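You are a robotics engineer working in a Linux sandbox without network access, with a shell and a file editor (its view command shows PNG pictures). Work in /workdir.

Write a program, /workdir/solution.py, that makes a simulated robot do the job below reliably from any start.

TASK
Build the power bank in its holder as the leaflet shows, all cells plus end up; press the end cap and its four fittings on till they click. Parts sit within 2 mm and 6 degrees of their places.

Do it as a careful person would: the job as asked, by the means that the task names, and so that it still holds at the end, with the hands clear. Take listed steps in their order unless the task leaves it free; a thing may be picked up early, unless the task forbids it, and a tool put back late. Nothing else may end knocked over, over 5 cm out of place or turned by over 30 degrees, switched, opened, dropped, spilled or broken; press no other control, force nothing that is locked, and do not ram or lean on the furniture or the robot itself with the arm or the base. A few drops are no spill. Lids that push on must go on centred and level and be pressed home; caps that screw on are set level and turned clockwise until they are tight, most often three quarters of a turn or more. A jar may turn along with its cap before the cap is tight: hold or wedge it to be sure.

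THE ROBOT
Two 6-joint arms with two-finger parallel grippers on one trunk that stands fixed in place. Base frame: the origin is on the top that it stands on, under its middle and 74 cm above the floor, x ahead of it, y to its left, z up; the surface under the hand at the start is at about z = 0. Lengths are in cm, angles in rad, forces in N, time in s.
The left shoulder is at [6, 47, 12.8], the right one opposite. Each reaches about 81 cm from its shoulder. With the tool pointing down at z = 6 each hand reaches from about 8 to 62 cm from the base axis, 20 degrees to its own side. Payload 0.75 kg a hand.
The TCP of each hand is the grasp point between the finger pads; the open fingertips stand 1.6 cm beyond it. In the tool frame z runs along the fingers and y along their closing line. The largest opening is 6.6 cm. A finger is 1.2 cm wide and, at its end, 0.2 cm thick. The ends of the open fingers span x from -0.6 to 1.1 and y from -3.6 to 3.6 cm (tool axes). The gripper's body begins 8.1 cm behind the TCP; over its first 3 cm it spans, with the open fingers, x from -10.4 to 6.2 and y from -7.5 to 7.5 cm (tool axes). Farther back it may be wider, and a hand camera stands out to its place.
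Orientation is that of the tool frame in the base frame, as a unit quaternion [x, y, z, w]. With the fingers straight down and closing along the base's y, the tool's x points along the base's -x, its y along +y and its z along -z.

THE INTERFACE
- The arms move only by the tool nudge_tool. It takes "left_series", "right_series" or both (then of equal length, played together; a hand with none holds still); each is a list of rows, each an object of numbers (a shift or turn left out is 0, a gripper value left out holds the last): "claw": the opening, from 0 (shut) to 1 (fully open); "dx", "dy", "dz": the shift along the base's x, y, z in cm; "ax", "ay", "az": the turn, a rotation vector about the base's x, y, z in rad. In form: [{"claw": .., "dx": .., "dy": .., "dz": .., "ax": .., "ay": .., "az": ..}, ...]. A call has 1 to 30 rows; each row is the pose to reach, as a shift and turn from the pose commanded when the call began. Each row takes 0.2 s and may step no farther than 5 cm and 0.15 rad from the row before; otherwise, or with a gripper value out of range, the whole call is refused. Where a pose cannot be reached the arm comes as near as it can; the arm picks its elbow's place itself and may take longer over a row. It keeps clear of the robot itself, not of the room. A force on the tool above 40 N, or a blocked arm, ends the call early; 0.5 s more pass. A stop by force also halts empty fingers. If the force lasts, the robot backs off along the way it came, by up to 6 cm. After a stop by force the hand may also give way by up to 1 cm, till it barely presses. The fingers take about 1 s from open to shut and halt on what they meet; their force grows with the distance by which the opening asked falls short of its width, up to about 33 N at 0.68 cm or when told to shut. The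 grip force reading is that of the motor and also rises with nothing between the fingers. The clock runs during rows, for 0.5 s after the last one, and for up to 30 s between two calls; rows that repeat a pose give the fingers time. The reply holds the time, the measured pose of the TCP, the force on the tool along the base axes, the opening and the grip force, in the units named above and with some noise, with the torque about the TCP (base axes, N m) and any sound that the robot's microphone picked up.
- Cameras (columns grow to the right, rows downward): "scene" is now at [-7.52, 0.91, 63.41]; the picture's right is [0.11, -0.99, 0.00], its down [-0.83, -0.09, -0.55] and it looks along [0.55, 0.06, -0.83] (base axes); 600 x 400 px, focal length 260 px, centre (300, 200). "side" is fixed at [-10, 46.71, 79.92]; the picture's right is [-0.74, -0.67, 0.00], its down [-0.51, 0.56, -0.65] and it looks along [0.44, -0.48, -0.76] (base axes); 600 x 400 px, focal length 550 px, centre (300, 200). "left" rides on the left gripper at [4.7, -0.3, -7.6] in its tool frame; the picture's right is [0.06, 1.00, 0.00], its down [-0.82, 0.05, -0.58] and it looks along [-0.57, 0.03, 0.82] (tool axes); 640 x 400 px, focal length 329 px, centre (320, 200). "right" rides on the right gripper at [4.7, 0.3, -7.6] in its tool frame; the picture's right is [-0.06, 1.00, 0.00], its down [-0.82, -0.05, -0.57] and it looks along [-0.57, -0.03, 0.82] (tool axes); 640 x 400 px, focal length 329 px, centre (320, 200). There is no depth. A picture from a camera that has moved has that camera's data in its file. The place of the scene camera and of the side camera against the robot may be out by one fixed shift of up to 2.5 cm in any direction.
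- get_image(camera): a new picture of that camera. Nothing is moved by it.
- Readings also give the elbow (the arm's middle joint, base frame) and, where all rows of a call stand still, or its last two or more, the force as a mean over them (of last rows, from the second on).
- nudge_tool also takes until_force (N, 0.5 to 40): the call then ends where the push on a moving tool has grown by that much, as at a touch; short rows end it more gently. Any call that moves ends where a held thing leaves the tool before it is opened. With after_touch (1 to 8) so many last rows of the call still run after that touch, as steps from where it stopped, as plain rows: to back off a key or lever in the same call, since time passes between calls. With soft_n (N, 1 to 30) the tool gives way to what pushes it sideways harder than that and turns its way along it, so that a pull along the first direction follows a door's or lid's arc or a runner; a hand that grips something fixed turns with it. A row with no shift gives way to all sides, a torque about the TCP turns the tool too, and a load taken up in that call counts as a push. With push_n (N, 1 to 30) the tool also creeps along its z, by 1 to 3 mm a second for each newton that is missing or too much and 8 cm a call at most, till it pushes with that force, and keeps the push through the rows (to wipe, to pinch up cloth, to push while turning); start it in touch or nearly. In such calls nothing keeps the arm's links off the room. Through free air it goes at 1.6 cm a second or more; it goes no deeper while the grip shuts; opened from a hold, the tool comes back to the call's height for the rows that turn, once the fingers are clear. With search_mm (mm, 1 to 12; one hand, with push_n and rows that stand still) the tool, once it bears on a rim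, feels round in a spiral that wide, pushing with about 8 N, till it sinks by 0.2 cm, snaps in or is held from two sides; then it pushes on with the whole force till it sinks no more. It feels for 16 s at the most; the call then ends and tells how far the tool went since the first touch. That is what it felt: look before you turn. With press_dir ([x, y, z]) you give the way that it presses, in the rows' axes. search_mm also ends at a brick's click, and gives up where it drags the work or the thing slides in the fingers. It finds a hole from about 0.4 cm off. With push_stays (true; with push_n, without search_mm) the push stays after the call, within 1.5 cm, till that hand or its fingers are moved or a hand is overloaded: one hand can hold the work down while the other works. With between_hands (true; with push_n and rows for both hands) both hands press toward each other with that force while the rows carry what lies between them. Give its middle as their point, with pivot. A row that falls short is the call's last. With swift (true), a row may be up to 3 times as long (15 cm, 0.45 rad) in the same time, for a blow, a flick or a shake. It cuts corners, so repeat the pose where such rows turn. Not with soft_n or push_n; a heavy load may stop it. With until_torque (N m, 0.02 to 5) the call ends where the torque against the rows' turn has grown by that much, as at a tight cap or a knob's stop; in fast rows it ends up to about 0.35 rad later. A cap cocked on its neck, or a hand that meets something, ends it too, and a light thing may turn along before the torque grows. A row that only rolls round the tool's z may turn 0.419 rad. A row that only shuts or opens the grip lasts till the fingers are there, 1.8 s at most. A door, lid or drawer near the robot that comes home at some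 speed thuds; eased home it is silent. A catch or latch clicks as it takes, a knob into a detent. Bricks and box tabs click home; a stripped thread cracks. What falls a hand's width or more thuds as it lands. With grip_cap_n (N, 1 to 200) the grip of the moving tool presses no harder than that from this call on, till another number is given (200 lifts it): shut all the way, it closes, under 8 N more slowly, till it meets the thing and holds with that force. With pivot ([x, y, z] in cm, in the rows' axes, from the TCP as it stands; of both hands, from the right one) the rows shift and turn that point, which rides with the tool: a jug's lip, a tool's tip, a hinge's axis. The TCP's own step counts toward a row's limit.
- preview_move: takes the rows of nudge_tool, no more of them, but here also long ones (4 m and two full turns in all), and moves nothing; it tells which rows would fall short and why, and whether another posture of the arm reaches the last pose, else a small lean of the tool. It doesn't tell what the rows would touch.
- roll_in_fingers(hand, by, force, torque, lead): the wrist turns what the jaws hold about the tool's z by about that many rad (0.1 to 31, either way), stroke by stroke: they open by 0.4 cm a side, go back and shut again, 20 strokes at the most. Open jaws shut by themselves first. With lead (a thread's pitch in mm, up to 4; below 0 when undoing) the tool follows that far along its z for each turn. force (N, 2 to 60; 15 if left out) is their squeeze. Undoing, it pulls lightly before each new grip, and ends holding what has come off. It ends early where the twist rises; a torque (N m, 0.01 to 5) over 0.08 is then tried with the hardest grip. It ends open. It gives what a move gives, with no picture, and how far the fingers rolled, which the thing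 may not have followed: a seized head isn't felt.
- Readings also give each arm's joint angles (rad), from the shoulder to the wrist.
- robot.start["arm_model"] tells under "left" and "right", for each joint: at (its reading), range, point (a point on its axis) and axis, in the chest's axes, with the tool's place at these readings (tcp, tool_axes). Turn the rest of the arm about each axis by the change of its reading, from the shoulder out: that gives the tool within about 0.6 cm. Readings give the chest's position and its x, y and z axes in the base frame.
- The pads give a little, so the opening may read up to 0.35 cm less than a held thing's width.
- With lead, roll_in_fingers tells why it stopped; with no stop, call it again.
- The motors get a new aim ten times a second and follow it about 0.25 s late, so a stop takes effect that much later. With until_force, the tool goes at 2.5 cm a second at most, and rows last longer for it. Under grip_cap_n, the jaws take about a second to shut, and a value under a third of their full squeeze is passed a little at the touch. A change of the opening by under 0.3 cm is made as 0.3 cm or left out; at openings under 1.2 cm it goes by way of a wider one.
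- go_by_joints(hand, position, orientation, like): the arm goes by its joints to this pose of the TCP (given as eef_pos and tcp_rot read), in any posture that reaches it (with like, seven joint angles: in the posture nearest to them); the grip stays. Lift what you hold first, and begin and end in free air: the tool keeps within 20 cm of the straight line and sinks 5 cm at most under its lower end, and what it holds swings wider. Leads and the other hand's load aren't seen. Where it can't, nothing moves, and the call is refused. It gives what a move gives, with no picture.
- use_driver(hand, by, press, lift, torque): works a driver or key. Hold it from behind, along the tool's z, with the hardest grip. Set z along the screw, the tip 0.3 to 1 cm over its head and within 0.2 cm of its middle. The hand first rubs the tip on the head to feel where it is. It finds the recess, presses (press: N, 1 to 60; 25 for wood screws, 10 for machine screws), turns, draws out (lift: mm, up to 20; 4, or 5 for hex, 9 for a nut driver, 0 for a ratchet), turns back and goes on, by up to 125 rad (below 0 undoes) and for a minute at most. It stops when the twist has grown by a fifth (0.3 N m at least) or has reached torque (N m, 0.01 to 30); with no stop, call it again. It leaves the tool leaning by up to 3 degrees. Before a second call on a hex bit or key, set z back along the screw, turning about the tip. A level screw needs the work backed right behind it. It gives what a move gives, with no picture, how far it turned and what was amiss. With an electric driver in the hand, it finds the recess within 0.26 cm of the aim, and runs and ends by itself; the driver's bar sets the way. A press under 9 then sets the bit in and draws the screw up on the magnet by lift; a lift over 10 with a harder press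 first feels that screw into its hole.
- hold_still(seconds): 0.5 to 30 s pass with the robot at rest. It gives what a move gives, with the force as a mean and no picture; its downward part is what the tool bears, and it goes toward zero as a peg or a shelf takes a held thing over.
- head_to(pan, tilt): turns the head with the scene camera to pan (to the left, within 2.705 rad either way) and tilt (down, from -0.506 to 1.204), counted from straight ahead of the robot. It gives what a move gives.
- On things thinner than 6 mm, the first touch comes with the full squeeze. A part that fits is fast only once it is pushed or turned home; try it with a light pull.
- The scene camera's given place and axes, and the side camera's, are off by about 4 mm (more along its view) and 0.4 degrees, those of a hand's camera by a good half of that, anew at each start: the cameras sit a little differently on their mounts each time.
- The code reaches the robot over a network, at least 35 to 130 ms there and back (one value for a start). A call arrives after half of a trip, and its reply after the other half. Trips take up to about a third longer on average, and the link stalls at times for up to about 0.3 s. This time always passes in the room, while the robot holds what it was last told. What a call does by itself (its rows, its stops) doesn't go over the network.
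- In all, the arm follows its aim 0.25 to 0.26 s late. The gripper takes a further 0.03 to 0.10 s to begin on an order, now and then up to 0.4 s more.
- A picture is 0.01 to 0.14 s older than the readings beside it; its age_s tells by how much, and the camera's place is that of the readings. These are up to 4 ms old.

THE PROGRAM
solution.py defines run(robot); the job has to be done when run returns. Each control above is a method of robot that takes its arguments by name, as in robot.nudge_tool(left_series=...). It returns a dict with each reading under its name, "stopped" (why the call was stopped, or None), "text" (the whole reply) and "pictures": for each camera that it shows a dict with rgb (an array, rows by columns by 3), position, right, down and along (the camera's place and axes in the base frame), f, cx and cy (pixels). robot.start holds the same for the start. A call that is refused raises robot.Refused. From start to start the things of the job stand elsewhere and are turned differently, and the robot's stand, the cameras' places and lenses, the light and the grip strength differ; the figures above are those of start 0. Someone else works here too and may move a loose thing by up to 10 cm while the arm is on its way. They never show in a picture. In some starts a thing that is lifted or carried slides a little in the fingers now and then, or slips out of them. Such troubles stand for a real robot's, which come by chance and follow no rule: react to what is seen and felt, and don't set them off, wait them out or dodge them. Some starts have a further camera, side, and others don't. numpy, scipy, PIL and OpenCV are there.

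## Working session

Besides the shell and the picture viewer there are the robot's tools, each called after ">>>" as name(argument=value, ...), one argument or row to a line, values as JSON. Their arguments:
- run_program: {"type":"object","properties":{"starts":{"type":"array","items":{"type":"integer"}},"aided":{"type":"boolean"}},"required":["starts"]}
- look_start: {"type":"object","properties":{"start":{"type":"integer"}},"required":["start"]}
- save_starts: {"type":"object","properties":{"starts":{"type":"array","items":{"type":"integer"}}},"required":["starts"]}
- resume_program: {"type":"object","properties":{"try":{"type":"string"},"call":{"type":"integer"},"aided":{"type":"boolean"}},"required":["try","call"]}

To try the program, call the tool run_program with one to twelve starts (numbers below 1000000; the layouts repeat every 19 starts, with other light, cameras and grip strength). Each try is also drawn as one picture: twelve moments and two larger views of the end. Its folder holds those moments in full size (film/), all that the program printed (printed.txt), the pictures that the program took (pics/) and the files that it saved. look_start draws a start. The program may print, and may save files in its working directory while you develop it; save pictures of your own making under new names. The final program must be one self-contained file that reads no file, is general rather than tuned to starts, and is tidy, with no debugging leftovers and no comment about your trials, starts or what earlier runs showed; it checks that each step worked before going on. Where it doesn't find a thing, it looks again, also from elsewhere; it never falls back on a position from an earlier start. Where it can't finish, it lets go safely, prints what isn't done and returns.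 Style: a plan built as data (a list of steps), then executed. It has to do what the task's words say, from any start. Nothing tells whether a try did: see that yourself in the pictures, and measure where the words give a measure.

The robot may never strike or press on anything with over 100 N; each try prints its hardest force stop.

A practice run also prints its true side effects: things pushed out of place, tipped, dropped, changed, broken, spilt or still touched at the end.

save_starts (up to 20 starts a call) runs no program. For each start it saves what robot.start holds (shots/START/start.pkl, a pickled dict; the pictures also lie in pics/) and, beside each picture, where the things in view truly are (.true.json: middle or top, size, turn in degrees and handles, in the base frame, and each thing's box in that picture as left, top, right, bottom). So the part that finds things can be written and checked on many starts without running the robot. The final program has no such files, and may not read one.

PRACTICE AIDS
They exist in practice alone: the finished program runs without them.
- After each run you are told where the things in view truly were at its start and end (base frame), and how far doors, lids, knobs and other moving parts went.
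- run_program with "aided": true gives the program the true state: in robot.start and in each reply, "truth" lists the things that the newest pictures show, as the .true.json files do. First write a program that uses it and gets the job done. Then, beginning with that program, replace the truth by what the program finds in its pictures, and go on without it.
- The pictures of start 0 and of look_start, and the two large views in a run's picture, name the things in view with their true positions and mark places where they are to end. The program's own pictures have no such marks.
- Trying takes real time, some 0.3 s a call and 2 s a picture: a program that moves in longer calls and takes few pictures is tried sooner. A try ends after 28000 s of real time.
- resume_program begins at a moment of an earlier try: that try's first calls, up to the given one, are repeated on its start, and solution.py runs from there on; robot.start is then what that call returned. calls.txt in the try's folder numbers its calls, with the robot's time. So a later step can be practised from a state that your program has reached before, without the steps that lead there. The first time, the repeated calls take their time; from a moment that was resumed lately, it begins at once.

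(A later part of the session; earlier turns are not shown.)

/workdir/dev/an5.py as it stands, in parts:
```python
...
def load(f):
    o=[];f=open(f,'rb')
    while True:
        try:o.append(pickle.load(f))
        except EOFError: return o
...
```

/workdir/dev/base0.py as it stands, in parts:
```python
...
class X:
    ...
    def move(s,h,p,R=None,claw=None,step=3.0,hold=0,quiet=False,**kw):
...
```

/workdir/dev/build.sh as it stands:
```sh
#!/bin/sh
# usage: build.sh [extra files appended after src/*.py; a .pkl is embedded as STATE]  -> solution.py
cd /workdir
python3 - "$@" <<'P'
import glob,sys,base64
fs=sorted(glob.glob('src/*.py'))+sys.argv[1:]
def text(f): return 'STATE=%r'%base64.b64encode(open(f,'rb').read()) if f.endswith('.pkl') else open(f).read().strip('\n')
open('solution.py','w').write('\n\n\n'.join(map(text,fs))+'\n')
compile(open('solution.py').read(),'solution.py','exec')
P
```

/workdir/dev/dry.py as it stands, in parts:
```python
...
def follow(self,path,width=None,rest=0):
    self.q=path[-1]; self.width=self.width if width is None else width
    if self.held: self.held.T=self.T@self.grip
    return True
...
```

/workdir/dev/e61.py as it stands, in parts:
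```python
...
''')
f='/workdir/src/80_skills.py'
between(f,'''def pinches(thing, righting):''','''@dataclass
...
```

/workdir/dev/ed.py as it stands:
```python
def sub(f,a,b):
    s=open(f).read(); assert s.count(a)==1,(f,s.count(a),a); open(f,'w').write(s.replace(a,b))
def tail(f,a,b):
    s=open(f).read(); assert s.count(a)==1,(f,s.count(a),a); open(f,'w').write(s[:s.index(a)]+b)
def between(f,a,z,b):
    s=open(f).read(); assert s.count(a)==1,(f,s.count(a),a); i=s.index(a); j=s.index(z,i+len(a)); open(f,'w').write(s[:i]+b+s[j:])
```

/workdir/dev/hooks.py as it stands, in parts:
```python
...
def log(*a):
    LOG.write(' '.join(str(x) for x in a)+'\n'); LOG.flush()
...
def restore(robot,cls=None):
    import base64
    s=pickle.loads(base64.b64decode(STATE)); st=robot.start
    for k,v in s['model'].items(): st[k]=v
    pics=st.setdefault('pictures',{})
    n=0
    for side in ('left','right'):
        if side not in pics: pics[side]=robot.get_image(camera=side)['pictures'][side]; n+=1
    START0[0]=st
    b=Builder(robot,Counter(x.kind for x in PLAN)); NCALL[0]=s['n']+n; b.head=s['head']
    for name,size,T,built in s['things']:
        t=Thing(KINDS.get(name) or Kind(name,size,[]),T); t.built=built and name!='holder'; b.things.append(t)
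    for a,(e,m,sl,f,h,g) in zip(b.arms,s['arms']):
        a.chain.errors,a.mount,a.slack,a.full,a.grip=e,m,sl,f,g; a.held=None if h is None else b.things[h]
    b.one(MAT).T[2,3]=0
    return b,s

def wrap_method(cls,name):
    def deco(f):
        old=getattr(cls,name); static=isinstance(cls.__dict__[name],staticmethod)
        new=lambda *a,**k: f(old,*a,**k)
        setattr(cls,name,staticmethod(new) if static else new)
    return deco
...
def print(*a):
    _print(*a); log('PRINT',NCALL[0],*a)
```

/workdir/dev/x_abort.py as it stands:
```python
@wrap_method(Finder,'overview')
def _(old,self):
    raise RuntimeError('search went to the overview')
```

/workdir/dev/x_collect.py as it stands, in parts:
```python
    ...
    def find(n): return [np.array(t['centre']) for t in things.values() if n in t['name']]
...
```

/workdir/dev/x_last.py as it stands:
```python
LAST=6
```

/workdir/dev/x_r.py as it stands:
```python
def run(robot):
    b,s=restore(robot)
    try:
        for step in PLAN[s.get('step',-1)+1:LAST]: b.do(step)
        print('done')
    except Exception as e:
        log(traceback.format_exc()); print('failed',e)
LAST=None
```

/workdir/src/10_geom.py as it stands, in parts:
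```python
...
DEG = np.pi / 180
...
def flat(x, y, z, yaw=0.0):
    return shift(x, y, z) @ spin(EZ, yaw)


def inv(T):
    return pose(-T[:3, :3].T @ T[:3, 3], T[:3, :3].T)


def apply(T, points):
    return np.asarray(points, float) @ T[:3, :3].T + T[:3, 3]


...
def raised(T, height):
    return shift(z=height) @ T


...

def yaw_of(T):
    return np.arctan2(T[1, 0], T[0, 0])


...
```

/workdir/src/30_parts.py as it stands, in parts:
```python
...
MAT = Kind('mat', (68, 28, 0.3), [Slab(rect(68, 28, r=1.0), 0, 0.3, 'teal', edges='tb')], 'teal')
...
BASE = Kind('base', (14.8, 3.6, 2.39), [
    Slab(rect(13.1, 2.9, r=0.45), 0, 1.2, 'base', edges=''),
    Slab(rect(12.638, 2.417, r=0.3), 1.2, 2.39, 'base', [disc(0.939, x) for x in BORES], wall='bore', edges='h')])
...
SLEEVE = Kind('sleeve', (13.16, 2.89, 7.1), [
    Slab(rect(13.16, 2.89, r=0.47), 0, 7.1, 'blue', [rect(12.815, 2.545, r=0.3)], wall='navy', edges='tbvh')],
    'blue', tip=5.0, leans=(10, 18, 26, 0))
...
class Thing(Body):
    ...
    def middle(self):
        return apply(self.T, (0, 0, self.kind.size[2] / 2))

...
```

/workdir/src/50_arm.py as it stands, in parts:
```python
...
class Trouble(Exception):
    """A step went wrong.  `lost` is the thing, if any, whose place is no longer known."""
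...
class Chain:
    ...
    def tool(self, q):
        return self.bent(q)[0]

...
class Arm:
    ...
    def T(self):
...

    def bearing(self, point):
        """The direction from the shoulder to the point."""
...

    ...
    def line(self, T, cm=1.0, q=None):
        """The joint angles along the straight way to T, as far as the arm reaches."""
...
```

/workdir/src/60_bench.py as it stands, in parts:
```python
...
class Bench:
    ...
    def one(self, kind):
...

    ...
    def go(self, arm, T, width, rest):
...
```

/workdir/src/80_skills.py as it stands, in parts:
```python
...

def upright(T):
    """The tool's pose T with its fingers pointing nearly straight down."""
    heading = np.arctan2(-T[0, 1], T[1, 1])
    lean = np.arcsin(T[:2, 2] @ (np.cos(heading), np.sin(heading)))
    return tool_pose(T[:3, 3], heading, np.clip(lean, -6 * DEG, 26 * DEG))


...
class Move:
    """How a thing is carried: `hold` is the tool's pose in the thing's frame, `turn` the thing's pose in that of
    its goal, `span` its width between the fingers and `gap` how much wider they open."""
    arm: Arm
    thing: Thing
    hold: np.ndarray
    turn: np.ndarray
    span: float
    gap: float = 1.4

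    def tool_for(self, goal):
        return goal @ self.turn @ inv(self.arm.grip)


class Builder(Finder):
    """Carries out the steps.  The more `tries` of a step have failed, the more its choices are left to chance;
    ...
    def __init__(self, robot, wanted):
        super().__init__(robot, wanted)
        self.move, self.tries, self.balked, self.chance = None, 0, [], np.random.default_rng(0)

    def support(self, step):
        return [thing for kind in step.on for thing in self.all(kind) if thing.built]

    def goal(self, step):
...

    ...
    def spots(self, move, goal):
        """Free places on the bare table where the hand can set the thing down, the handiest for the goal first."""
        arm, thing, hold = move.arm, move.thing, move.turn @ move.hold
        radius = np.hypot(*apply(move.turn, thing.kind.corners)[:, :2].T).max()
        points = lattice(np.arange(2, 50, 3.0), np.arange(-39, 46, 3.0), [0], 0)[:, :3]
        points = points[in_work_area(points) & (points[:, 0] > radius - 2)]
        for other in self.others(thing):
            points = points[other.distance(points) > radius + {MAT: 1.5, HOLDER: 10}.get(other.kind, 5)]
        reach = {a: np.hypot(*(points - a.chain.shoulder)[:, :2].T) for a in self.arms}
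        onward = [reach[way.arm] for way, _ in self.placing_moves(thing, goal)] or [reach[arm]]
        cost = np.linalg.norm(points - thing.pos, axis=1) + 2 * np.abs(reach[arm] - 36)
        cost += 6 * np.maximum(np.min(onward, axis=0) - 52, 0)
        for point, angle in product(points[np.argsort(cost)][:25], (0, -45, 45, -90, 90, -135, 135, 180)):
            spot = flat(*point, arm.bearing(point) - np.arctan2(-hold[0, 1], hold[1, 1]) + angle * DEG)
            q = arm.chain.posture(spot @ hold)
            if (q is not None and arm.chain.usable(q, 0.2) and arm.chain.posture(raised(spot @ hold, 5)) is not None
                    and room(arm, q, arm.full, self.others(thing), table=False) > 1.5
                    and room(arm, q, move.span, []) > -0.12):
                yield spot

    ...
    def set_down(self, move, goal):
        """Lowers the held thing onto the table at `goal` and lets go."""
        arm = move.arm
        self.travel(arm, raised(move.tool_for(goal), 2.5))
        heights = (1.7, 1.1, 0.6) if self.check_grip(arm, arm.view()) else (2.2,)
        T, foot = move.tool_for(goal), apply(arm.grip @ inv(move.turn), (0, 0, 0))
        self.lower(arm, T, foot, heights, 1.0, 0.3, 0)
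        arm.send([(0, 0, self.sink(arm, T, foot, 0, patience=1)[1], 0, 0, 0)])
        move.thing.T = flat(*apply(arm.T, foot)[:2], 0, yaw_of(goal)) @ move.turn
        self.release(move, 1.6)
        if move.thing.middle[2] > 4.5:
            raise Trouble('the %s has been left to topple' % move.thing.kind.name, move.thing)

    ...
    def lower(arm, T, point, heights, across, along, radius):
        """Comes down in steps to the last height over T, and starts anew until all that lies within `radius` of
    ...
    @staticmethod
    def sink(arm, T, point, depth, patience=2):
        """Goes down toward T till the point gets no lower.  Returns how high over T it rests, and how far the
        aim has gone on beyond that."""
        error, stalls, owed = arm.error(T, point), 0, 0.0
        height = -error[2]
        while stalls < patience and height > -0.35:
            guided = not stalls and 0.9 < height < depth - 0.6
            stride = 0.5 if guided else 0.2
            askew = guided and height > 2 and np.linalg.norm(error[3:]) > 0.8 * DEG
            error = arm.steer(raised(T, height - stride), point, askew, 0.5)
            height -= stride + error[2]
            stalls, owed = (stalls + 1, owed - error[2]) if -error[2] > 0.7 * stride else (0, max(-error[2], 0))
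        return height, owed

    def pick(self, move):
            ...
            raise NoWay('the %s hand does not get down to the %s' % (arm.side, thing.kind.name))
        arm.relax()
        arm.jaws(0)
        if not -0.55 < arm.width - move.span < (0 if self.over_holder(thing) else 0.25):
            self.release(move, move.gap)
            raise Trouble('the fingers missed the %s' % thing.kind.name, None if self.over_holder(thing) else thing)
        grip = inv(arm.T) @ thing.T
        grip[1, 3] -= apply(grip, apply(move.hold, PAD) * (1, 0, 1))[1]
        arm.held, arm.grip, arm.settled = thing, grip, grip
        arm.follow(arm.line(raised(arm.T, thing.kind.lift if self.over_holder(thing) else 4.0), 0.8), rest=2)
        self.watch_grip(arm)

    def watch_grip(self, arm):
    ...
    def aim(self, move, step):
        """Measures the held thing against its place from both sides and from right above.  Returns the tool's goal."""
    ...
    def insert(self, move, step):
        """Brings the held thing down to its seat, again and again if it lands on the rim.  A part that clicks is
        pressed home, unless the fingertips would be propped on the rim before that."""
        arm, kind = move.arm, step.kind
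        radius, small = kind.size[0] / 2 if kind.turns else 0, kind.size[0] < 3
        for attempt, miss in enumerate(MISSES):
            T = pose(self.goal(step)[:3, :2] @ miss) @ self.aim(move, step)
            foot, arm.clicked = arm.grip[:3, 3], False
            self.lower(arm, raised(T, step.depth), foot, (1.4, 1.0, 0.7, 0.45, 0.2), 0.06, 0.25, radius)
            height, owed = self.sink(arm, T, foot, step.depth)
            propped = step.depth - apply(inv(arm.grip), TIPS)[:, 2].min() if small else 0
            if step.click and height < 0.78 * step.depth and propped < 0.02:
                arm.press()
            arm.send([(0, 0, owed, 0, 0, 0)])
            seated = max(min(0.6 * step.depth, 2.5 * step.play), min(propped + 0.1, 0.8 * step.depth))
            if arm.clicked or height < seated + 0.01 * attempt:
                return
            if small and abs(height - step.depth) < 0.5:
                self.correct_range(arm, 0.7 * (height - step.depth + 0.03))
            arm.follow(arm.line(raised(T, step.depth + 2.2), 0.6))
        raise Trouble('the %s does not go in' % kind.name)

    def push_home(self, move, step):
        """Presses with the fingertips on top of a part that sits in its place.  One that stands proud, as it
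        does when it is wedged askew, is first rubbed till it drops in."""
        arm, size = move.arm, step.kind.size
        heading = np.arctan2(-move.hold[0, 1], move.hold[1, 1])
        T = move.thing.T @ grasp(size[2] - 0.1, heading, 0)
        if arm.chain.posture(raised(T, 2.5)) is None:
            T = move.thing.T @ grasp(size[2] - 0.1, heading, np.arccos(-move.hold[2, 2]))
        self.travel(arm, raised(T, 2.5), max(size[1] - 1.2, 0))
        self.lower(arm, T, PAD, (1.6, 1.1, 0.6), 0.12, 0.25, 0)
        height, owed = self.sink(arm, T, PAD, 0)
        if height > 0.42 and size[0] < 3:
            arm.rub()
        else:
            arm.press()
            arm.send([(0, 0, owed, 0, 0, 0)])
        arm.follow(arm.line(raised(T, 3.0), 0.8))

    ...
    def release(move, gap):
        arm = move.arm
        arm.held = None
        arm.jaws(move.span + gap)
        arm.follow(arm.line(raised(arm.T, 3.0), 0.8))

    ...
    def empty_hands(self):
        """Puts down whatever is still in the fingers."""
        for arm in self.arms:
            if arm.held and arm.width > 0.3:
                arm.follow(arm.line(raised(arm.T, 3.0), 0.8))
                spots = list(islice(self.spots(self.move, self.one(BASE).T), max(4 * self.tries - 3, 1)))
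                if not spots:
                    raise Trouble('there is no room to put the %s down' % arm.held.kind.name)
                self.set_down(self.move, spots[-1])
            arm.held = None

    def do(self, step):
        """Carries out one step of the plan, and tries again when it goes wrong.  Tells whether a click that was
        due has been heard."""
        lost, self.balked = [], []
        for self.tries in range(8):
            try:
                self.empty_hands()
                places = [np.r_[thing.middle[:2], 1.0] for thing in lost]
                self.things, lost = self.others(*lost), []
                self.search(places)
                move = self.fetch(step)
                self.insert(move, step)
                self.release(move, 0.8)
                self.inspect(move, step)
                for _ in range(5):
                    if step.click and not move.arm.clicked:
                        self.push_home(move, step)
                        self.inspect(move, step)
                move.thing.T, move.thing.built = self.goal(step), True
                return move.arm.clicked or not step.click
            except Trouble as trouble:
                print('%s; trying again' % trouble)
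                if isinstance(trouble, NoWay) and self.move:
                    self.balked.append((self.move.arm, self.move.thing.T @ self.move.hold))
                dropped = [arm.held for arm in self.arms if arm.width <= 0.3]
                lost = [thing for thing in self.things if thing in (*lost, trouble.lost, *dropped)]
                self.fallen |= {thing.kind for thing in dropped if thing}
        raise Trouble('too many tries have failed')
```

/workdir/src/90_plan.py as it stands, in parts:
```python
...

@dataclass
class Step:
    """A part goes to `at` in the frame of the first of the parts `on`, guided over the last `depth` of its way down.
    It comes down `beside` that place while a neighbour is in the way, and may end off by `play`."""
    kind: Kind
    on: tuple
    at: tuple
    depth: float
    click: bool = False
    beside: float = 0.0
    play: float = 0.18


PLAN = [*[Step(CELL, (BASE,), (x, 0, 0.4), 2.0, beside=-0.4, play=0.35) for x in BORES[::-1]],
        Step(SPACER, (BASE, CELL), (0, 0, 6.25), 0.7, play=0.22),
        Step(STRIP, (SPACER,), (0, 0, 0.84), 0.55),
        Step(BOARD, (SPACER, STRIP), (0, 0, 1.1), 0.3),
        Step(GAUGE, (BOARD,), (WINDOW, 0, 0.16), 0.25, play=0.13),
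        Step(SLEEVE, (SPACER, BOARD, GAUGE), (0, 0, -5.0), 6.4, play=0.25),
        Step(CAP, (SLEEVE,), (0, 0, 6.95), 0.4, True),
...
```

```bash
cd /workdir && cat > /tmp/c.py <<'P'
import pickle,glob,numpy as np,re
np.set_printoptions(precision=2,suppress=True)
B=(np.arange(6)-2.5)*2.058
for d in sorted(glob.glob('runs/05[127]_start*')):
    try: s=pickle.load(open(d+'/s5.pkl','rb'))
    except Exception: continue
    base=[t for t in s['things'] if t[0]=='base'][0][2]
    cs=np.array([(np.linalg.inv(base)@t[2])[:3,3] for t in s['things'] if t[0]=='cell' and t[3]])
    cs=cs[np.argsort(cs[:,0])]
    off=(cs-np.c_[B,0*B,0*B+.4])*10
    L=open(d+'/log.txt').read()
    seg=L[L.find('STEP 6 '):L.find('STEP 7 ')]
    print(d[5:], 'mean off mm',off.mean(0),'max %.1f'%np.abs(off).max(), re.findall(r'rests (\S+)',seg))
P
python /tmp/c.py; sed -n 661,730p runs/057_start173/log.txt | cut -c1-150
```

```text
051_start151 mean off mm [-0.54 -0.48 -0.75] max 1.7 ['0.51', '0.02']
051_start152 mean off mm [ 0.25  0.32 -0.39] max 1.1 ['-0.19']
051_start153 mean off mm [-0.35  0.17 -0.26] max 0.6 ['-0.23']
051_start154 mean off mm [ 0.37  0.19 -0.15] max 0.6 ['-0.20']
051_start155 mean off mm [ 0.03  0.02 -0.45] max 0.7 ['-0.19']
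051_start156 mean off mm [-0.37  0.01 -0.92] max 2.1 ['-0.22']
051_start157 mean off mm [-0.41  0.51 -0.25] max 1.0 ['0.46', '-0.27']
051_start158 mean off mm [-0.26 -0.52 -0.53] max 1.4 ['-0.18']
052_start159 mean off mm [-0.46 -0.54 -0.32] max 1.0 ['-0.18']
052_start160 mean off mm [-0.19 -0.74 -0.42] max 1.2 ['-0.22']
052_start161 mean off mm [ 0.38 -0.16 -0.73] max 1.4 ['-0.15']
052_start163 mean off mm [-0.14  0.3  -0.71] max 1.6 ['-0.21']
052_start164 mean off mm [-0.49 -0.24 -0.03] max 1.0 ['-0.17']
052_start165 mean off mm [-0.75 -0.67 -0.08] max 1.2 ['0.45', '0.36']
052_start166 mean off mm [ 0.23 -0.28 -0.41] max 1.1 ['-0.28']
057_start167 mean off mm [-0.09  0.1  -0.19] max 0.8 ['-0.09']
057_start168 mean off mm [ 0.11  0.06 -0.37] max 0.9 ['-0.11']
057_start169 mean off mm [ 0.2   0.08 -0.23] max 0.5 ['-0.12']
057_start170 mean off mm [-0.41  0.01 -0.13] max 0.9 ['-0.11']
057_start171 mean off mm [-0.46 -0.87 -0.57] max 1.3 ['0.39']
057_start172 mean off mm [ 0.14 -0.17 -0.87] max 1.7 ['-0.18']
057_start173 mean off mm [-0.12 -0.14 -0.03] max 0.7 ['-0.18']
057_start174 mean off mm [-0.14 -0.43 -0.32] max 1.0 ['-0.19']
STEP 10 sleeve 734 time 790 cpu 87
 PICK 734 sleeve right [44.23 -8.69  3.81] tilt 0 gap 1.4 tool z [-0.    0.17 -0.99]
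  locate 737 sleeve agree 0.81 moved [ 0.4 -0.8 -0.5] mm [ 0.  -0.4  0. ] deg at [44.27 -8.78  0.21] tilt 0.5
  locate 737 sleeve agree 0.81 moved [ 0.3 -0.8 -0.5] mm [ 0.  -0.4  0. ] deg at [44.27 -8.78  0.21] tilt 0.5
  locate 739 sleeve agree 0.73 moved [0.2 0.4 0.1] mm [ 0.2  0.4 -0. ] deg at [44.29 -8.74  0.22] tilt 0.1
  locate 739 sleeve agree 0.75 moved [-0.4  0.   0. ] mm [0.  0.3 0. ] deg at [44.25 -8.74  0.23] tilt 0.2
  locate 739 sleeve agree 0.74 moved [ 0.1  0.5 -0.6] mm [-0.   0.1 -0. ] deg at [44.27 -8.75  0.24] tilt 0.1
  locate 742 sleeve agree 0.78 moved [-0.2 -0.3  0.3] mm [-0.1 -0.  -0. ] deg at [44.25 -8.78  0.27] tilt 0.2
   creep 743 T z 8.57 err [-0.1  0.  -1.3] mm [-0.1 -0.2  0. ] deg F [3.5, 1.0, 5.6]
   creep 744   z 7.87 err [0.2 1.  1. ] mm [-0.  -0.4  0.1] deg F [1.7, 0.8, 5.8]
   creep 745   z 7.32 err [ 0.3 -0.9  0.8] mm [-0.2 -0.4  0.5] deg F [2.4, 2.2, 5.1]
   creep 746   z 6.87 err [ 0.5 -0.3 -0.7] mm [-0.2 -0.4  0.4] deg F [0.9, -0.2, 5.0]
  jaws [0.1 0.2 0.2] mm [-0.1  0.1 -0.2] deg w 2.83
  grip 750 True agree 0.87 moved [ 0.1 -0.  -0.4] mm [ 0.   0.1 -0. ] deg w 2.83
  tips in part [5.12 5.3 ]
  grip 752 True agree 0.91 moved [-0.4  0.   0.2] mm [-0. -0. -0.] deg w 2.83
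  locate 752 spacer agree 0.73 moved [ 0.2  0.1 -0. ] mm [ 0.   0.  -0.2] deg at [30.59 -0.76  7.33] tilt 0.1
  grip 754 True agree 0.77 moved [ 0.   0.  -0.3] mm [-0.1  0.3  0.1] deg w 2.83
  locate 754 spacer agree 0.60 moved [-0.7 -0.4  0.3] mm [0. 0. 0.] deg at [30.52 -0.8   7.36] tilt 0.1
  locate 754 spacer agree 0.62 moved [-0.8 -0.4  0.3] mm [0.  0.  0.1] deg at [30.52 -0.8   7.36] tilt 0.1
  locate 754 spacer agree 0.63 moved [-0.8 -0.4  0.3] mm [0.  0.  0.1] deg at [30.51 -0.81  7.36] tilt 0.1
  grip 757 True agree 0.84 moved [ 0.1 -0.   0.2] mm [-0.  -0.2 -0.1] deg w 2.83
  locate 757 spacer agree 0.66 moved [ 0.5 -0.6  0.1] mm [-0.   0.   0.3] deg at [30.57 -0.87  7.36] tilt 0.1
  locate 757 spacer agree 0.66 moved [ 0.5 -0.7  0.1] mm [-0.   0.   0.3] deg at [30.57 -0.87  7.36] tilt 0.1
  locate 757 spacer agree 0.66 moved [ 0.5 -0.7  0.1] mm [-0.   0.   0.3] deg at [30.57 -0.87  7.36] tilt 0.1
   creep 758 T z 16.88 err [2.5 0.  1. ] mm [ 0.3 -0.3 -0.1] deg F [4.2, 5.4, 4.6]
   creep 759   z 16.48 err [0.6 1.  3.7] mm [ 0.4 -0.3  0.1] deg F [1.5, 1.9, 1.2]
   creep 760   z 16.18 err [0.  0.1 1.1] mm [ 0.1 -0.3  0. ] deg F [4.8, 6.2, 4.5]
   creep 761   z 15.93 err [-0.3  0.1 -1.1] mm [ 0.1 -0.2 -0. ] deg F [5.1, 6.4, 4.1]
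   creep 762   z 15.68 err [ 0.3 -0.7 -0.6] mm [ 0.  -0.4  0.3] deg F [3.7, 7.6, 5.2]
   creep 765 T z 16.88 err [ 0.6 -0.3  1.8] mm [ 0.1 -0.1  0.3] deg F [1.4, 1.9, 4.7]
   creep 766 T z 16.48 err [-0.4  0.6 -0.3] mm [-0.1  0.  -0.3] deg F [-1.4, -2.9, 1.5]
   creep 767 T z 16.18 err [-0.4  0.4 -1.8] mm [-0.1 -0.   0.2] deg F [8.6, 14.6, 3.4]
   creep 768 T z 15.93 err [ 0.7 -0.2 -0.8] mm [-0.   0.1  0.3] deg F [9.9, 15.3, 2.8]
   creep 769   z 15.68 err [ 0.5 -0.1 -0.7] mm [-0.   0.1  0.3] deg F [10.0, 14.6, 2.9]
   creep 772 T z 16.88 err [ 0.5 -0.5 -0.8] mm [-0.1  0.   0.4] deg F [11.6, 18.4, 3.5]
   creep 773 T z 16.48 err [ 1.3 -0.2  0.1] mm [-0.  -0.2 -0.2] deg F [12.5, 17.8, 4.2]
   creep 774   z 16.18 err [ 0.2 -0.3 -0.3] mm [-0.1 -0.2  0. ] deg F [11.3, 19.1, 2.4]
   creep 775   z 15.93 err [0.4 0.5 1.2] mm [ 0.1 -0.3  0.1] deg F [11.0, 16.8, 3.5]
   creep 776   z 15.68 err [-0.3 -0.9 -1.8] mm [-0.3 -0.2  0.1] deg F [11.8, 18.7, 2.3]
   creep 779 T z 16.88 err [ 0.1 -0.5 -1.1] mm [ 0.2  0.3 -0.1] deg F [5.9, 9.0, 4.9]
   creep 780   z 16.48 err [-0.8  1.   0.8] mm [0.4 0.2 0.1] deg F [4.8, 5.1, 4.9]
   creep 781   z 16.18 err [0.1 0.5 1. ] mm [0.4 0.2 0.2] deg F [3.5, 6.2, 4.1]
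   creep 782   z 15.93 err [ 0.5 -1.2 -2.3] mm [0.1 0.3 0.2] deg F [4.1, 8.5, 4.6]
   creep 783   z 15.68 err [-0.8 -0.5 -1.7] mm [0.2 0.3 0.2] deg F [5.7, 6.9, 3.4]
   creep 786 T z 16.88 err [-1.4  0.8 -2. ] mm [0.3 0.2 0.2] deg F [2.4, 4.8, 5.0]
   creep 787   z 16.48 err [-0.4 -0.2 -0.5] mm [0.2 0.3 0.3] deg F [3.3, 4.2, 4.8]
   creep 788 T z 16.18 err [ 0.7 -1.1  0.9] mm [-0.1 -0.2 -0.3] deg F [-0.4, -1.8, 0.8]
   creep 789 T z 15.93 err [0.1 0.  1.5] mm [0.  0.1 0.3] deg F [-2.1, -1.7, 3.4]
   creep 790   z 15.68 err [0.3 0.6 1.2] mm [0.2 0.1 0.4] deg F [1.5, 2.8, 4.3]
   creep 791   z 15.60 err [-0.  -0.3 -1.5] mm [-0.1  0.2  0.5] deg F [1.8, 3.2, 5.4]
   creep 792   z 15.25 err [0.6 0.4 1.3] mm [0.2 0.1 0.4] deg F [3.5, 2.5, 6.4]
   creep 793   z 15.18 err [0.3 0.9 1.5] mm [0.2 0.2 0.4] deg F [2.3, 2.4, 7.2]
   creep 794   z 15.13 err [-2.6  1.3 -0.5] mm [0.2 0.7 0.5] deg F [2.5, 5.5, 7.3]
   creep 795   z 14.87 err [-2.8  2.   1.4] mm [0.5 0.6 0.5] deg F [5.7, 11.2, 13.5]
   creep 796   z 14.81 err [-3.1  2.   1.7] mm [0.6 0.6 0.5] deg F [5.0, 11.9, 15.9]
   creep 797   z 14.78 err [-3.   2.4  1.9] mm [1.1 0.6 0.7] deg F [4.9, 14.1, 16.1]
  SINK 797 from [ 0.3  0.6 67.2] mm [0.2 0.1 0.4] deg rests 5.88 owed 0.49 now [-3.   2.4 58.8] mm [1.1 0.6 0.7] deg
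  grip 801 True agree 0.86 moved [-0.4  0.   0. ] mm [ -0.1 -10.   -0.5] deg w 2.83
  locate 801 spacer agree 0.20 moved [-1.1 -0.6 -0.1] mm [ 0.  -0.  -0.2] deg at [30.46 -0.93  7.35] tilt 0.1
  locate 801 spacer agree 0.21 moved [-1.4  4.4  0.1] mm [ 0.  -0.  -0.1] deg at [30.43 -0.43  7.37] tilt 0.1
  locate 801 spacer agree 0.23 moved [-1.6 12.8  0.1] mm [ 0. -0.  0.] deg at [30.42  0.42  7.37] tilt 0.1
  UNUSED 801
  grip 803 True agree 0.77 moved [-0.  -0.  -0.1] mm [0.  0.3 0. ] deg w 2.83
  locate 803 spacer agree 0.09 moved [-0.1 -0.6 -0. ] mm [-0.   0.  -0.1] deg at [30.57 -0.93  7.36] tilt 0.1
  locate 803 spacer agree 0.20 moved [ 6.  -4.3 -0. ] mm [-0. -0.  0.] deg at [31.18 -1.29  7.36] tilt 0.1
  locate 803 spacer agree 0.16 moved [ 6.4 -3.2 -0. ] mm [-0. -0.  0.] deg at [31.21 -1.19  7.36] tilt 0.1
  UNUSED 803
  grip 806 True agree 0.77 moved [ 0.1 -0.   0.1] mm [-0.  -0.2 -0. ] deg w 2.83
  locate 806 spacer agree 0.15 moved [ 0.7 -0.5 -0.1] mm [-0.   0.  -0.3] deg at [30.64 -0.91  7.35] tilt 0.1
```

```bash
cd /workdir && cat > /tmp/e.py <<'P'
import sys; sys.path.insert(0,'dev')
from ed import *
f='src/80_skills.py'
sub(f,'''def upright(T):
    """The tool's pose T with its fingers pointing nearly straight down."""
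    heading = np.arctan2(-T[0, 1], T[1, 1])
''','''def upright(T):
    """The tool's pose T with its fingers pointing nearly straight down."""
    heading = heading_of(T)
''')
sub(f,"arm.bearing(point) - np.arctan2(-hold[0, 1], hold[1, 1]) + angle * DEG)","arm.bearing(point) - heading_of(hold) + angle * DEG)")
sub(f,'''        arm, size = move.arm, step.kind.size
        heading = np.arctan2(-move.hold[0, 1], move.hold[1, 1])
''','''        arm, size, heading = move.arm, step.kind.size, heading_of(move.hold)
''')
sub('src/10_geom.py','''def yaw_of(T):''','''def heading_of(tool):
    return np.arctan2(-tool[0, 1], tool[1, 1])


def yaw_of(T):''')
sub(f,'''    its goal, `span` its width between the fingers and `gap` how much wider they open."""''',
'''    its goal, `span` its width between the fingers, `gap` how much wider they open and `origin` where it came from."""''')
sub(f,'''    gap: float = 1.4

''','''    gap: float = 1.4
    origin: np.ndarray = None

''')
sub(f,'''        arm.held, arm.grip, arm.settled = thing, grip, grip
''','''        arm.held, arm.grip, arm.settled = thing, grip, grip
        ground = apply(thing.T, thing.kind.corners)[:, 2].min()
        move.origin = flat(*thing.middle[:2], ground, heading_of(T) - heading_of(move.turn @ move.hold))
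''')
sub(f,'''"""Lowers the held thing onto the table at `goal` and lets go."""''','''"""Lowers the held thing till it rests at `goal`, and lets go."""''')
sub(f,"flat(*apply(arm.T, foot)[:2], 0, yaw_of(goal))","flat(*apply(arm.T, foot)[:2], goal[2, 3], yaw_of(goal))")
between(f,'''        """Puts down whatever is still in the fingers."""''','''            arm.held = None

    def do''','''        """Puts down whatever is still in the fingers: on a free spot or, failing that, where it came from."""
        for arm in self.arms:
            if arm.held and arm.width > 0.3:
                arm.follow(arm.line(raised(arm.T, 3.0), 0.8))
                spots = list(islice(self.spots(self.move, self.one(BASE).T), max(4 * self.tries - 3, 1)))
                self.set_down(self.move, spots[-1] if spots and self.tries < 6 else self.move.origin)
''')
sub(f,'''        self.move, self.tries, self.balked, self.chance = None, 0, [], np.random.default_rng(0)
''','''        self.move, self.tries, self.balked, self.chance = None, 0, [], np.random.default_rng(0)
        self.placed_by = {}
''')
sub(f,'''        lost, self.balked = [], []
''','''        lost, self.balked = [], []
        for thing in self.support(step)[1:]:
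            thing.T = self.goal(self.placed_by[thing])
''')
sub(f,'''                move.thing.T, move.thing.built = self.goal(step), True
''','''                move.thing.T, move.thing.built, self.placed_by[move.thing] = self.goal(step), True, step
''')
sub(f,'''    def sink(arm, T, point, depth, patience=2):
        """Goes down toward T till the point gets no lower.  Returns how high over T it rests, and how far the
        aim has gone on beyond that."""''','''    def sink(arm, T, point, depth, wary=np.inf):
        """Goes down toward T till the point gets no lower; above the height `wary` the lightest touch stops it.
        Returns how high over T it rests, and how far the aim has gone on beyond that."""''')
sub(f,"while stalls < patience and height > -0.35:","while stalls < (1 if height > wary else 2) and height > -0.35:")
sub(f,"self.sink(arm, T, foot, 0, patience=1)[1]","self.sink(arm, T, foot, 0, wary=-1)[1]")
sub(f,"height, owed = self.sink(arm, T, foot, step.depth)","height, owed = self.sink(arm, T, foot, step.depth, wary=step.wary if attempt < 7 else np.inf)")
f='src/90_plan.py'
sub(f,'''    It comes down `beside` that place while a neighbour is in the way, and may end off by `play`."""''',
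'''    It comes down `beside` that place while a neighbour is in the way, and may end off by `play`.  Higher over it
    than `wary` it could catch on loose parts, and is not pushed."""''')
sub(f,'''    play: float = 0.18
''','''    play: float = 0.18
    wary: float = np.inf
''')
sub(f,"6.4, play=0.25),","6.4, play=0.25, wary=5.7),")
sub('dev/hooks.py','''    b.one(MAT).T[2,3]=0
''','''    b.one(MAT).T[2,3]=0
    for t in b.things:
        ss=[x for x in PLAN if x.kind is t.kind and t.built]
        if ss: b.placed_by[t]=min(ss,key=lambda x:np.linalg.norm(b.goal(x)[:3,3]-t.pos))
''')
P
python /tmp/e.py && grep -n "arctan2(-" src/*.py; awk 'length>120{print FILENAME": "FNR}' src/*.py; grep -n "sink\|patience" dev/dry.py; sed -n 1,60p dev/dry.py
```

```text
src/10_geom.py:111:    return np.arctan2(-tool[0, 1], tool[1, 1])
src/80_skills.py:128:                rot = roll @ tool_pose((0, 0, 0), np.arctan2(-across[0], across[1]), lean * DEG)
"""kinematic dry run: dry.py first last [perturb]"""
exec(open('/workdir/dev/fake.py').read())
import json,time,traceback
NAMES={'purple cell':CELL,'orange cell spacer':SPACER,'contact strip':STRIP,'green charge board':BOARD,'charge gauge':GAUGE,'blue aluminium sleeve':SLEEVE,'white end cap':CAP,'rubber port cover':COVER,'red power button':RED,'yellow torch lens':YELLOW}
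def truth(L):
    out={}
    for f in glob.glob('/workdir/shots/%d/pics/*.true.json'%L):
        for t in json.load(open(f))['things']: out[(t['name'],tuple(t['centre']))]=t
    return list(out.values())
class V: 
    def __init__(s,T): s.T=T; s.pos=T[:3,3]
EV=[]; FALL=sys.argv[-1]=='F'
def follow(self,path,width=None,rest=0):
    self.q=path[-1]; self.width=self.width if width is None else width
    if self.held: self.held.T=self.T@self.grip
    return True
Arm.follow=follow; Arm.view=lambda self: V(self.T@self.mount)
def jaws(self,w): self.width=w
Arm.jaws=jaws
def goto(arm,T,what):
    arm.follow(arm.line(T,0.6))
    if np.linalg.norm(gap6(arm.T,T)[:3])>0.05: EV.append('short:'+what)
class Dry(Builder):
    def locate(s,*a,**k): return 1.
    def settle(s,*a,**k): return 1.
    def track(s,views,view,*a): views.append(view)
    def watch_grip(s,arm): return arm.view()
    def read_poles(s,cell,views):
        return any(unit(v.pos-apply(cell.T,(0,0,e*6.5)))@(cell.T[:3,2]*(2*e-1))>.4 for v in views for e in (0,1))
    def search(s,place=None):
        while s.gone:
            t=s.gone.pop(); s.things.append(t)
    def pick(s,move):
        s.move,arm,thing=move,move.arm,move.thing; T=thing.T@move.hold
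        for at in LOOKS: s.look_at(arm,upright(T),apply(T,PAD),at)
        s.travel(arm,raised(T,3.4),move.span+move.gap); goto(arm,T,'pick'); arm.width=move.span-.15
        arm.held=thing; arm.grip=inv(arm.T)@thing.T; arm.follow(arm.line(raised(arm.T,4),.8))
    def set_down(s,move,goal):
        EV.append('%s(%.0f,%.0f t%.0f)>%s(%.0f,%.0f t%.0f)'%(move.thing.kind.name[:4],*s.was[:2,3],tilt_of(s.was)/DEG,move.arm.side[0],*goal[:2,3],tilt_of(move.turn)/DEG))
        s.travel(move.arm,raised(move.tool_for(goal),2.5)); goto(move.arm,move.tool_for(goal),'set'); s.release(move,1.6)
        if move.thing.middle[2]>4.5:
            move.thing.T=goal; s.gone.append(move.thing); raise Trouble('toppled',move.thing)
    def rearrange(s,thing,goal): s.was=thing.T; return super().rearrange(thing,goal)
    def insert(s,move,step): goto(move.arm,s.aim(move,step),'insert'); move.arm.clicked=True
    def inspect(s,move,step):
        T=s.goal(step)@move.turn@move.hold
        for at in LOOKS: s.look_at(move.arm,T,apply(T,PAD),at)
def clear(b,t,gap=.5):
    pts=apply(t.T,t.outline())
    return all(o.distance(pts).min()>gap for o in b.things if o is not t and o.kind is not MAT) and in_work_area(pts).all()
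def scene(seed,perturb):
    rng=np.random.default_rng(seed); tr=truth(seed%19); b=Dry(Fake(),Counter(x.kind for x in PLAN)); b.gone=[]
    for a in b.arms: a.chain.errors[:6]=rng.normal(size=6)*1.2*DEG; a.q=a.chain.posture(b.home(a))
    h=np.array([t for t in tr if 'board' in t['name']][0]['centre'])-(9.5,9,0); H=flat(h[0],h[1],.3,-np.pi/2)
    for k,T in ((MAT,flat(h[0]+5.4,h[1]-.3,0,-np.pi/2)),(HOLDER,H),(BASE,raised(H,.8)),(RACK,flat(h[0]-1,h[1]+17.5,.3,-np.pi/2))): b.things.append(Thing(k,T))
    b.one(BASE).built=True
    b.things.append(Thing(LEAFLET,flat(h[0]+29.5,h[1]-4,.3,-np.pi/2)@LEAFLET.rests()[0]))
    b.things.append(Thing(WALL,b.one(MAT).T@shift(y=48)))
    def put(k,c,yaw,rest,z=None):
        if z is None: z=.3*(abs(c[0]-b.one(MAT).pos[0])<14 and abs(c[1]-b.one(MAT).pos[1])<34)
```

```bash
cd /workdir && cat > dev/x_origin.py <<'P'
ONCE=[0]
@wrap_method(Builder,'insert')
def _(old,self,m,step):
    if step.kind is SLEEVE and not ONCE[0]:
        ONCE[0]=1; self.aim(m,step); raise Trouble('test')
    old(self,m,step)
Builder.spots=lambda *a: iter(())
P
echo "LAST=12" > dev/x_last.py; dev/build.sh dev/hooks.py dev/x_r.py dev/x_abort.py dev/x_last.py dev/x_origin.py runs/057_start173/s9.pkl && echo built; (timeout 500 python dev/dry.py 0 5 0.25 2>&1 | tail -8 | cut -c1-200)
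```

```text
built
0 L0 9s ok | cell(56,30 t90)>l(41,42 t0); port(23,-2 t90)>r(14,-12 t0)
1 L1 9s ok | cell(21,20 t90)>l(14,12 t0); port(21,-20 t66)>r(11,-6 t0)
2 L2 8s ok | cell(21,15 t90)>l(14,12 t0); port(18,-21 t90)>r(14,-12 t0)
3 L3 12s ok | port(13,-6 t90)>r(5,-12 t90); port(5,-12 t90)>r(5,-12 t0)
4 L4 12s ok | port(13,-30 t65)>r(5,-12 t0)
```

>>> resume_program(
  try="runs/057_start173",
  call=734,
)

```text
start 173: the program ran to its end; ended at 1097 s after 218 calls; force stops 0; side effects: none; picture: runs/058_start173/film.png
truly, at the start (base frame, cm): purple cell middle [26.6, 20.2, 3.9], turned -90.0 degrees; purple cell middle [18.2, 15.3, 0.9], turned 89.0 degrees; purple cell middle [19.5, 6.9, 3.3], turned 161.0 degrees; purple cell middle [49.2, 21.9, 3.6], turned -107.0 degrees; purple cell middle [32.0, 16.0, 3.9], turned -90.0 degrees; purple cell middle [32.0, 11.8, 3.9], turned -90.0 degrees; orange cell spacer middle [25.2, 25.6, 1.0], turned 8.0 degrees; contact strip middle [45.8, 23.5, 1.1], turned -92.0 degrees; green charge board middle [39.8, 7.5, 1.4], turned -88.0 degrees; charge gauge middle [45.8, 7.5, 1.3], turned -90.0 degrees; blue aluminium sleeve middle [44.0, -9.6, 3.8], turned -89.0 degrees; white end cap middle [37.8, -21.5, 1.5], turned -90.0 degrees; rubber port cover middle [13.9, -23.9, 0.6], turned 63.0 degrees; rubber port cover middle [26.2, -19.2, 0.9], turned -81.0 degrees; red power button middle [27.4, -26.2, 0.9], turned 174.0 degrees; yellow torch lens middle [19.2, -12.9, 0.6], turned 11.0 degrees
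truly, at the end (base frame, cm): purple cell middle [30.3, -4.6, 4.7], turned -113.0 degrees; purple cell middle [30.3, 3.6, 4.7], turned -130.0 degrees; purple cell middle [30.3, -6.7, 4.7], turned 168.0 degrees; purple cell middle [30.3, 1.5, 4.7], turned -161.0 degrees; purple cell middle [30.3, -0.5, 4.7], turned -111.0 degrees; purple cell middle [30.3, -2.6, 4.7], turned -116.0 degrees; orange cell spacer middle [30.3, -1.6, 8.0], turned -90.0 degrees; contact strip middle [30.3, -1.6, 8.3], turned -90.0 degrees; green charge board middle [30.3, -1.6, 8.9], turned -90.0 degrees; charge gauge middle [30.3, -2.4, 8.9], turned -91.0 degrees; blue aluminium sleeve middle [30.3, -1.6, 6.0], turned -90.0 degrees; white end cap middle [30.3, -1.6, 9.9], turned -89.0 degrees; rubber port cover middle [13.9, -23.9, 0.6], turned 63.0 degrees; rubber port cover middle [26.2, -19.2, 0.9], turned -81.0 degrees; red power button middle [27.4, -26.2, 0.9], turned 174.0 degrees; yellow torch lens middle [19.2, -12.9, 0.6], turned 11.0 degrees
test; trying again
done
```

```bash
cd /workdir && grep -v "creep\|stops so far" runs/058_start173/log.txt | cut -c1-160 | head -70; rm -rf keep/src_059; cp -r src keep/src_059; dev/build.sh dev/hooks.py && echo built
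```

```text
STEP 10 sleeve 735 time 517 cpu 1
 PICK 735 sleeve right [44.23 -8.69  3.81] tilt 0 gap 1.4 tool z [-0.    0.17 -0.99]
  locate 738 sleeve agree 0.80 moved [ 0.6 -0.7 -0.7] mm [ 0.1 -0.9 -0. ] deg at [44.3  -8.77  0.19] tilt 0.9
  locate 738 sleeve agree 0.79 moved [ 0.6 -0.7 -0.7] mm [ 0.1 -0.9 -0. ] deg at [44.3  -8.77  0.19] tilt 0.9
  locate 740 sleeve agree 0.73 moved [-0.6 -0.1  0.6] mm [-0.1  1.3  0. ] deg at [44.24 -8.78  0.25] tilt 0.4
  locate 740 sleeve agree 0.74 moved [-0.9 -0.2  0.2] mm [-0.1  0.8 -0. ] deg at [44.15 -8.81  0.27] tilt 1.2
  locate 740 sleeve agree 0.73 moved [ 0.2  0.2 -0.4] mm [-0.2  0.4 -0. ] deg at [44.24 -8.79  0.26] tilt 0.4
  locate 743 sleeve agree 0.77 moved [-0.7 -0.2  0.3] mm [-0.1  0.2 -0. ] deg at [44.17 -8.8   0.29] tilt 0.6
  jaws [ 0.5 -0.3  1.5] mm [-0.1 -0.1 -0. ] deg w 2.83
  grip 751 True agree 0.87 moved [ 0.1  0.1 -0.2] mm [ 0.2 -0.1 -0.1] deg w 2.83
  tips in part [5.02 5.21]
  grip 753 True agree 0.88 moved [-0.4 -0.   0.2] mm [ 0.1  0.  -0. ] deg w 2.83
  locate 753 spacer agree 0.74 moved [-0.4 -0.5 -0. ] mm [ 0.  -0.   0.1] deg at [30.54 -0.82  7.33] tilt 0.1
  grip 755 True agree 0.82 moved [ 0.2  0.  -0.1] mm [-0. -0.  0.] deg w 2.83
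  locate 755 spacer agree 0.58 moved [-0.6 -0.6  0.3] mm [-0.  -0.   0.1] deg at [30.48 -0.88  7.36] tilt 0.1
  locate 755 spacer agree 0.58 moved [-0.6 -0.6  0.3] mm [-0.  -0.   0.1] deg at [30.48 -0.88  7.36] tilt 0.1
  locate 755 spacer agree 0.58 moved [-0.6 -0.6  0.3] mm [-0.  -0.   0.1] deg at [30.48 -0.88  7.36] tilt 0.1
  grip 758 True agree 0.84 moved [-0.1  0.   0. ] mm [-0.1  0.   0. ] deg w 2.83
  locate 758 spacer agree 0.66 moved [ 0.1 -0.  -0.4] mm [-0.  -0.  -0.1] deg at [30.5  -0.88  7.32] tilt 0.1
  locate 758 spacer agree 0.65 moved [ 0.2 -0.1 -0.4] mm [-0.  -0.  -0.1] deg at [30.5  -0.89  7.32] tilt 0.1
  locate 758 spacer agree 0.65 moved [ 0.1 -0.1 -0.4] mm [-0.  -0.  -0.1] deg at [30.5  -0.88  7.32] tilt 0.1
PRINT 758 test; trying again
 SETDOWN 759 sleeve [44.2  -8.78  0.24]
  grip 761 True agree 0.87 moved [ 0.3 -0.  -0.1] mm [ 0. -0.  0.] deg w 2.83
  SINK 767 from [1.1 0.5 6.7] mm [ 0.  -0.4  0.3] deg rests 0.07 owed 0.17 now [-0.  -0.8  0.7] mm [ 0.1 -0.7  0.6] deg
  jaws [ 0.2 -0.1  0.3] mm [ 0.1 -0.1 -0. ] deg w 4.53
 PICK 771 sleeve right [44.19 -8.86  3.79] tilt 0 gap 1.4 tool z [-0.    0.17 -0.98]
  locate 773 sleeve agree 0.87 moved [ 0.6  0.2 -0.6] mm [-0.2 -0.6  0.6] deg at [44.25 -8.84  0.18] tilt 0.6
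  locate 773 sleeve agree 0.85 moved [ 0.6  0.2 -0.6] mm [-0.2 -0.6  0.6] deg at [44.25 -8.84  0.18] tilt 0.6
  locate 775 sleeve agree 0.80 moved [-0.9  0.2  0.3] mm [ 0.1  1.2 -0. ] deg at [44.16 -8.82  0.21] tilt 0.6
  locate 775 sleeve agree 0.80 moved [-0.9 -0.3  0.2] mm [-0.1  0.7 -0. ] deg at [44.07 -8.85  0.23] tilt 1.4
  locate 775 sleeve agree 0.79 moved [ 0.4  0.5 -0.7] mm [-0.1  0.4  0. ] deg at [44.18 -8.83  0.23] tilt 0.4
  locate 778 sleeve agree 0.83 moved [-0.6 -0.3  0.3] mm [-0.1  0.2  0. ] deg at [44.12 -8.86  0.26] tilt 0.6
  jaws [-0.  -0.1  0.3] mm [0.1 0.1 0.1] deg w 2.83
  grip 786 True agree 0.87 moved [-0.1  0.2 -0.4] mm [ 0.4  0.  -0.2] deg w 2.83
  tips in part [4.88 5.06]
  grip 788 True agree 0.87 moved [-0.4 -0.   0.1] mm [ 0.1 -0.  -0. ] deg w 2.83
  locate 788 spacer agree 0.79 moved [0.6 0.2 0.1] mm [ 0.  -0.  -0.2] deg at [30.55 -0.87  7.33] tilt 0.1
  grip 790 True agree 0.84 moved [ 0.2  0.  -0.1] mm [-0.1 -0.   0. ] deg w 2.83
  locate 790 spacer agree 0.64 moved [-0.5 -0.5  0.4] mm [-0.  -0.  -0.1] deg at [30.5  -0.91  7.37] tilt 0.1
  locate 790 spacer agree 0.65 moved [-0.5 -0.5  0.4] mm [-0.  -0.  -0.1] deg at [30.5  -0.91  7.38] tilt 0.1
  locate 790 spacer agree 0.65 moved [-0.6 -0.5  0.4] mm [-0.  -0.  -0.1] deg at [30.5  -0.92  7.38] tilt 0.1
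  grip 793 True agree 0.83 moved [-0.  0.  0.] mm [-0.1  0.  -0. ] deg w 2.83
  locate 793 spacer agree 0.73 moved [-0.   0.3 -0.6] mm [-0.  -0.   0.1] deg at [30.5  -0.88  7.31] tilt 0.1
  SINK 813 from [-0.6  0.2 66.2] mm [0.2 0.1 0.2] deg rests 6.63 owed 0.21 now [-0.2  0.2 66.3] mm [0.2 0.1 0.2] deg
  grip 817 True agree 0.81 moved [-0.3 -0.1 -0.2] mm [-0.1  0.4 -0.1] deg w 2.83
  locate 817 spacer agree 0.69 moved [0.5 0.2 0.2] mm [-0.  -0.   0.1] deg at [30.55 -0.85  7.34] tilt 0.1
  locate 817 spacer agree 0.69 moved [0.5 0.3 0.2] mm [-0.  -0.   0.1] deg at [30.55 -0.85  7.34] tilt 0.1
  locate 817 spacer agree 0.69 moved [0.5 0.3 0.2] mm [-0.  -0.   0.1] deg at [30.55 -0.85  7.33] tilt 0.1
  grip 819 True agree 0.81 moved [0.1 0.1 0. ] mm [ 0.  -0.1  0.1] deg w 2.83
  locate 819 spacer agree 0.70 moved [-0.4 -0.5  0.4] mm [-0. -0. -0.] deg at [30.5  -0.9   7.37] tilt 0.1
  locate 819 spacer agree 0.71 moved [-0.5 -0.5  0.4] mm [-0. -0. -0.] deg at [30.5  -0.9   7.37] tilt 0.1
  locate 819 spacer agree 0.71 moved [-0.5 -0.5  0.4] mm [-0. -0. -0.] deg at [30.5  -0.91  7.37] tilt 0.1
  grip 822 True agree 0.84 moved [ 0.2 -0.   0.2] mm [-0.  -0.3 -0.1] deg w 2.83
  locate 822 spacer agree 0.85 moved [ 0.2  0.2 -0.6] mm [-0. -0. -0.] deg at [30.53 -0.88  7.32] tilt 0.1
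  SINK 876 from [-0.5  0.5 66.5] mm [ 0.  -0.2  0.2] deg rests 0.13 owed 0.50 now [-0.1  0.9  1.3] mm [ 0.9 -0.2  0.6] deg
  jaws [ 0.9 -2.5 -2.4] mm [-0.3  0.2  0. ] deg w 3.73
  locate 881 sleeve agree 0.79 moved [-0.3  0.2  0.1] mm [ 0.  -0.   0.6] deg at [30.51 -0.86  2.32] tilt 0.1
  locate 883 sleeve agree 0.78 moved [0.4 0.2 0.3] mm [-0.  0.  0.] deg at [30.55 -0.84  2.36] tilt 0.1
  locate 883 sleeve agree 0.94 moved [ 0.  -0.   0.1] mm [-0.1 -0.   0. ] deg at [30.56 -0.85  2.37] tilt 0.2
  locate 883 spacer agree 0.71 moved [-0.1 -0.2 -0.1] mm [ 0.  -0.  -0.1] deg at [30.53 -0.86  7.35] tilt 0.1
RESULT sleeve True [-0.2  0.2  0.2] mm [ 0.  -0.1  0.1] deg
SAVED s10.pkl call 883
STEP 11 end cap 883 time 675 cpu 17
 PICK 883 end cap right [ 38.25 -20.73   1.62] tilt 5 gap 1.4 tool z [ 0.08  0.11 -0.99]
  locate 885 end cap agree 0.93 moved [-0.2 -0.6  0.5] mm [-0.4  1.8 -0.1] deg at [ 38.27 -20.79   1.17] tilt 3.1
  locate 885 end cap agree 0.93 moved [-0.2 -0.6  0.5] mm [-0.4  1.8 -0.1] deg at [ 38.27 -20.79   1.17] tilt 3.2
  locate 887 end cap agree 0.97 moved [-0.2  0.2  0.7] mm [-0.1  0.8 -0. ] deg at [ 38.25 -20.77   1.24] tilt 2.4
  locate 887 end cap agree 0.98 moved [-0.1  0.1 -0.3] mm [ 0.1  1.7 -0. ] deg at [ 38.24 -20.76   1.21] tilt 0.7
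  locate 887 end cap agree 0.98 moved [-0.3 -1.3  1.7] mm [ 0.3 -0.1  0. ] deg at [ 38.24 -20.75   1.17] tilt 0.3
built
```

```bash
cd /workdir && cat > /tmp/e.py <<'P'
import sys; sys.path.insert(0,'dev')
from ed import *
f='src/80_skills.py'
sub(f,'''    def sink(arm, T, point, depth, wary=np.inf):
        """Goes down toward T till the point gets no lower; above the height `wary` the lightest touch stops it.
''','''    def sink(arm, T, point, depth, wary=(0, 0)):
        """Goes down toward T till the point gets no lower; between the heights `wary` the lightest touch stops it.
''')
sub(f,"while stalls < (1 if height > wary else 2) and height > -0.35:","while stalls < (1 if wary[0] < height < wary[1] else 2) and height > -0.35:")
sub(f,"wary=-1)[1]","wary=(-1, 9))[1]")
sub(f,"wary=step.wary if attempt < 7 else np.inf)","wary=step.wary if attempt < 7 else (0, 0))")
f='src/90_plan.py'
sub(f,'''may end off by `play`.  Higher over it
    than `wary` it could catch on loose parts, and is not pushed."""''','''may end off by `play`.  Between the heights
    `wary` over that place it could catch on loose parts, and is not pushed."""''')
sub(f,"wary: float = np.inf","wary: tuple = (0, 0)")
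sub(f,"wary=5.7),","wary=(5.7, 6.5)),")
P
python /tmp/e.py && awk 'length>120{print FILENAME": "FNR}' src/*.py; rm -rf keep/src_059; cp -r src keep/src_059; dev/build.sh dev/hooks.py && echo built; grep -n "wary" src/*.py
```

```text
built
src/80_skills.py:194:        arm.send([(0, 0, self.sink(arm, T, foot, 0, wary=(-1, 9))[1], 0, 0, 0)])
src/80_skills.py:219:    def sink(arm, T, point, depth, wary=(0, 0)):
src/80_skills.py:220:        """Goes down toward T till the point gets no lower; between the heights `wary` the lightest touch stops it.
src/80_skills.py:224:        while stalls < (1 if wary[0] < height < wary[1] else 2) and height > -0.35:
src/80_skills.py:366:            height, owed = self.sink(arm, T, foot, step.depth, wary=step.wary if attempt < 7 else (0, 0))
src/90_plan.py:7:    `wary` over that place it could catch on loose parts, and is not pushed."""
src/90_plan.py:15:    wary: tuple = (0, 0)
src/90_plan.py:23:        Step(SLEEVE, (SPACER, BOARD, GAUGE), (0, 0, -5.0), 6.4, play=0.25, wary=(5.7, 6.5)),
```

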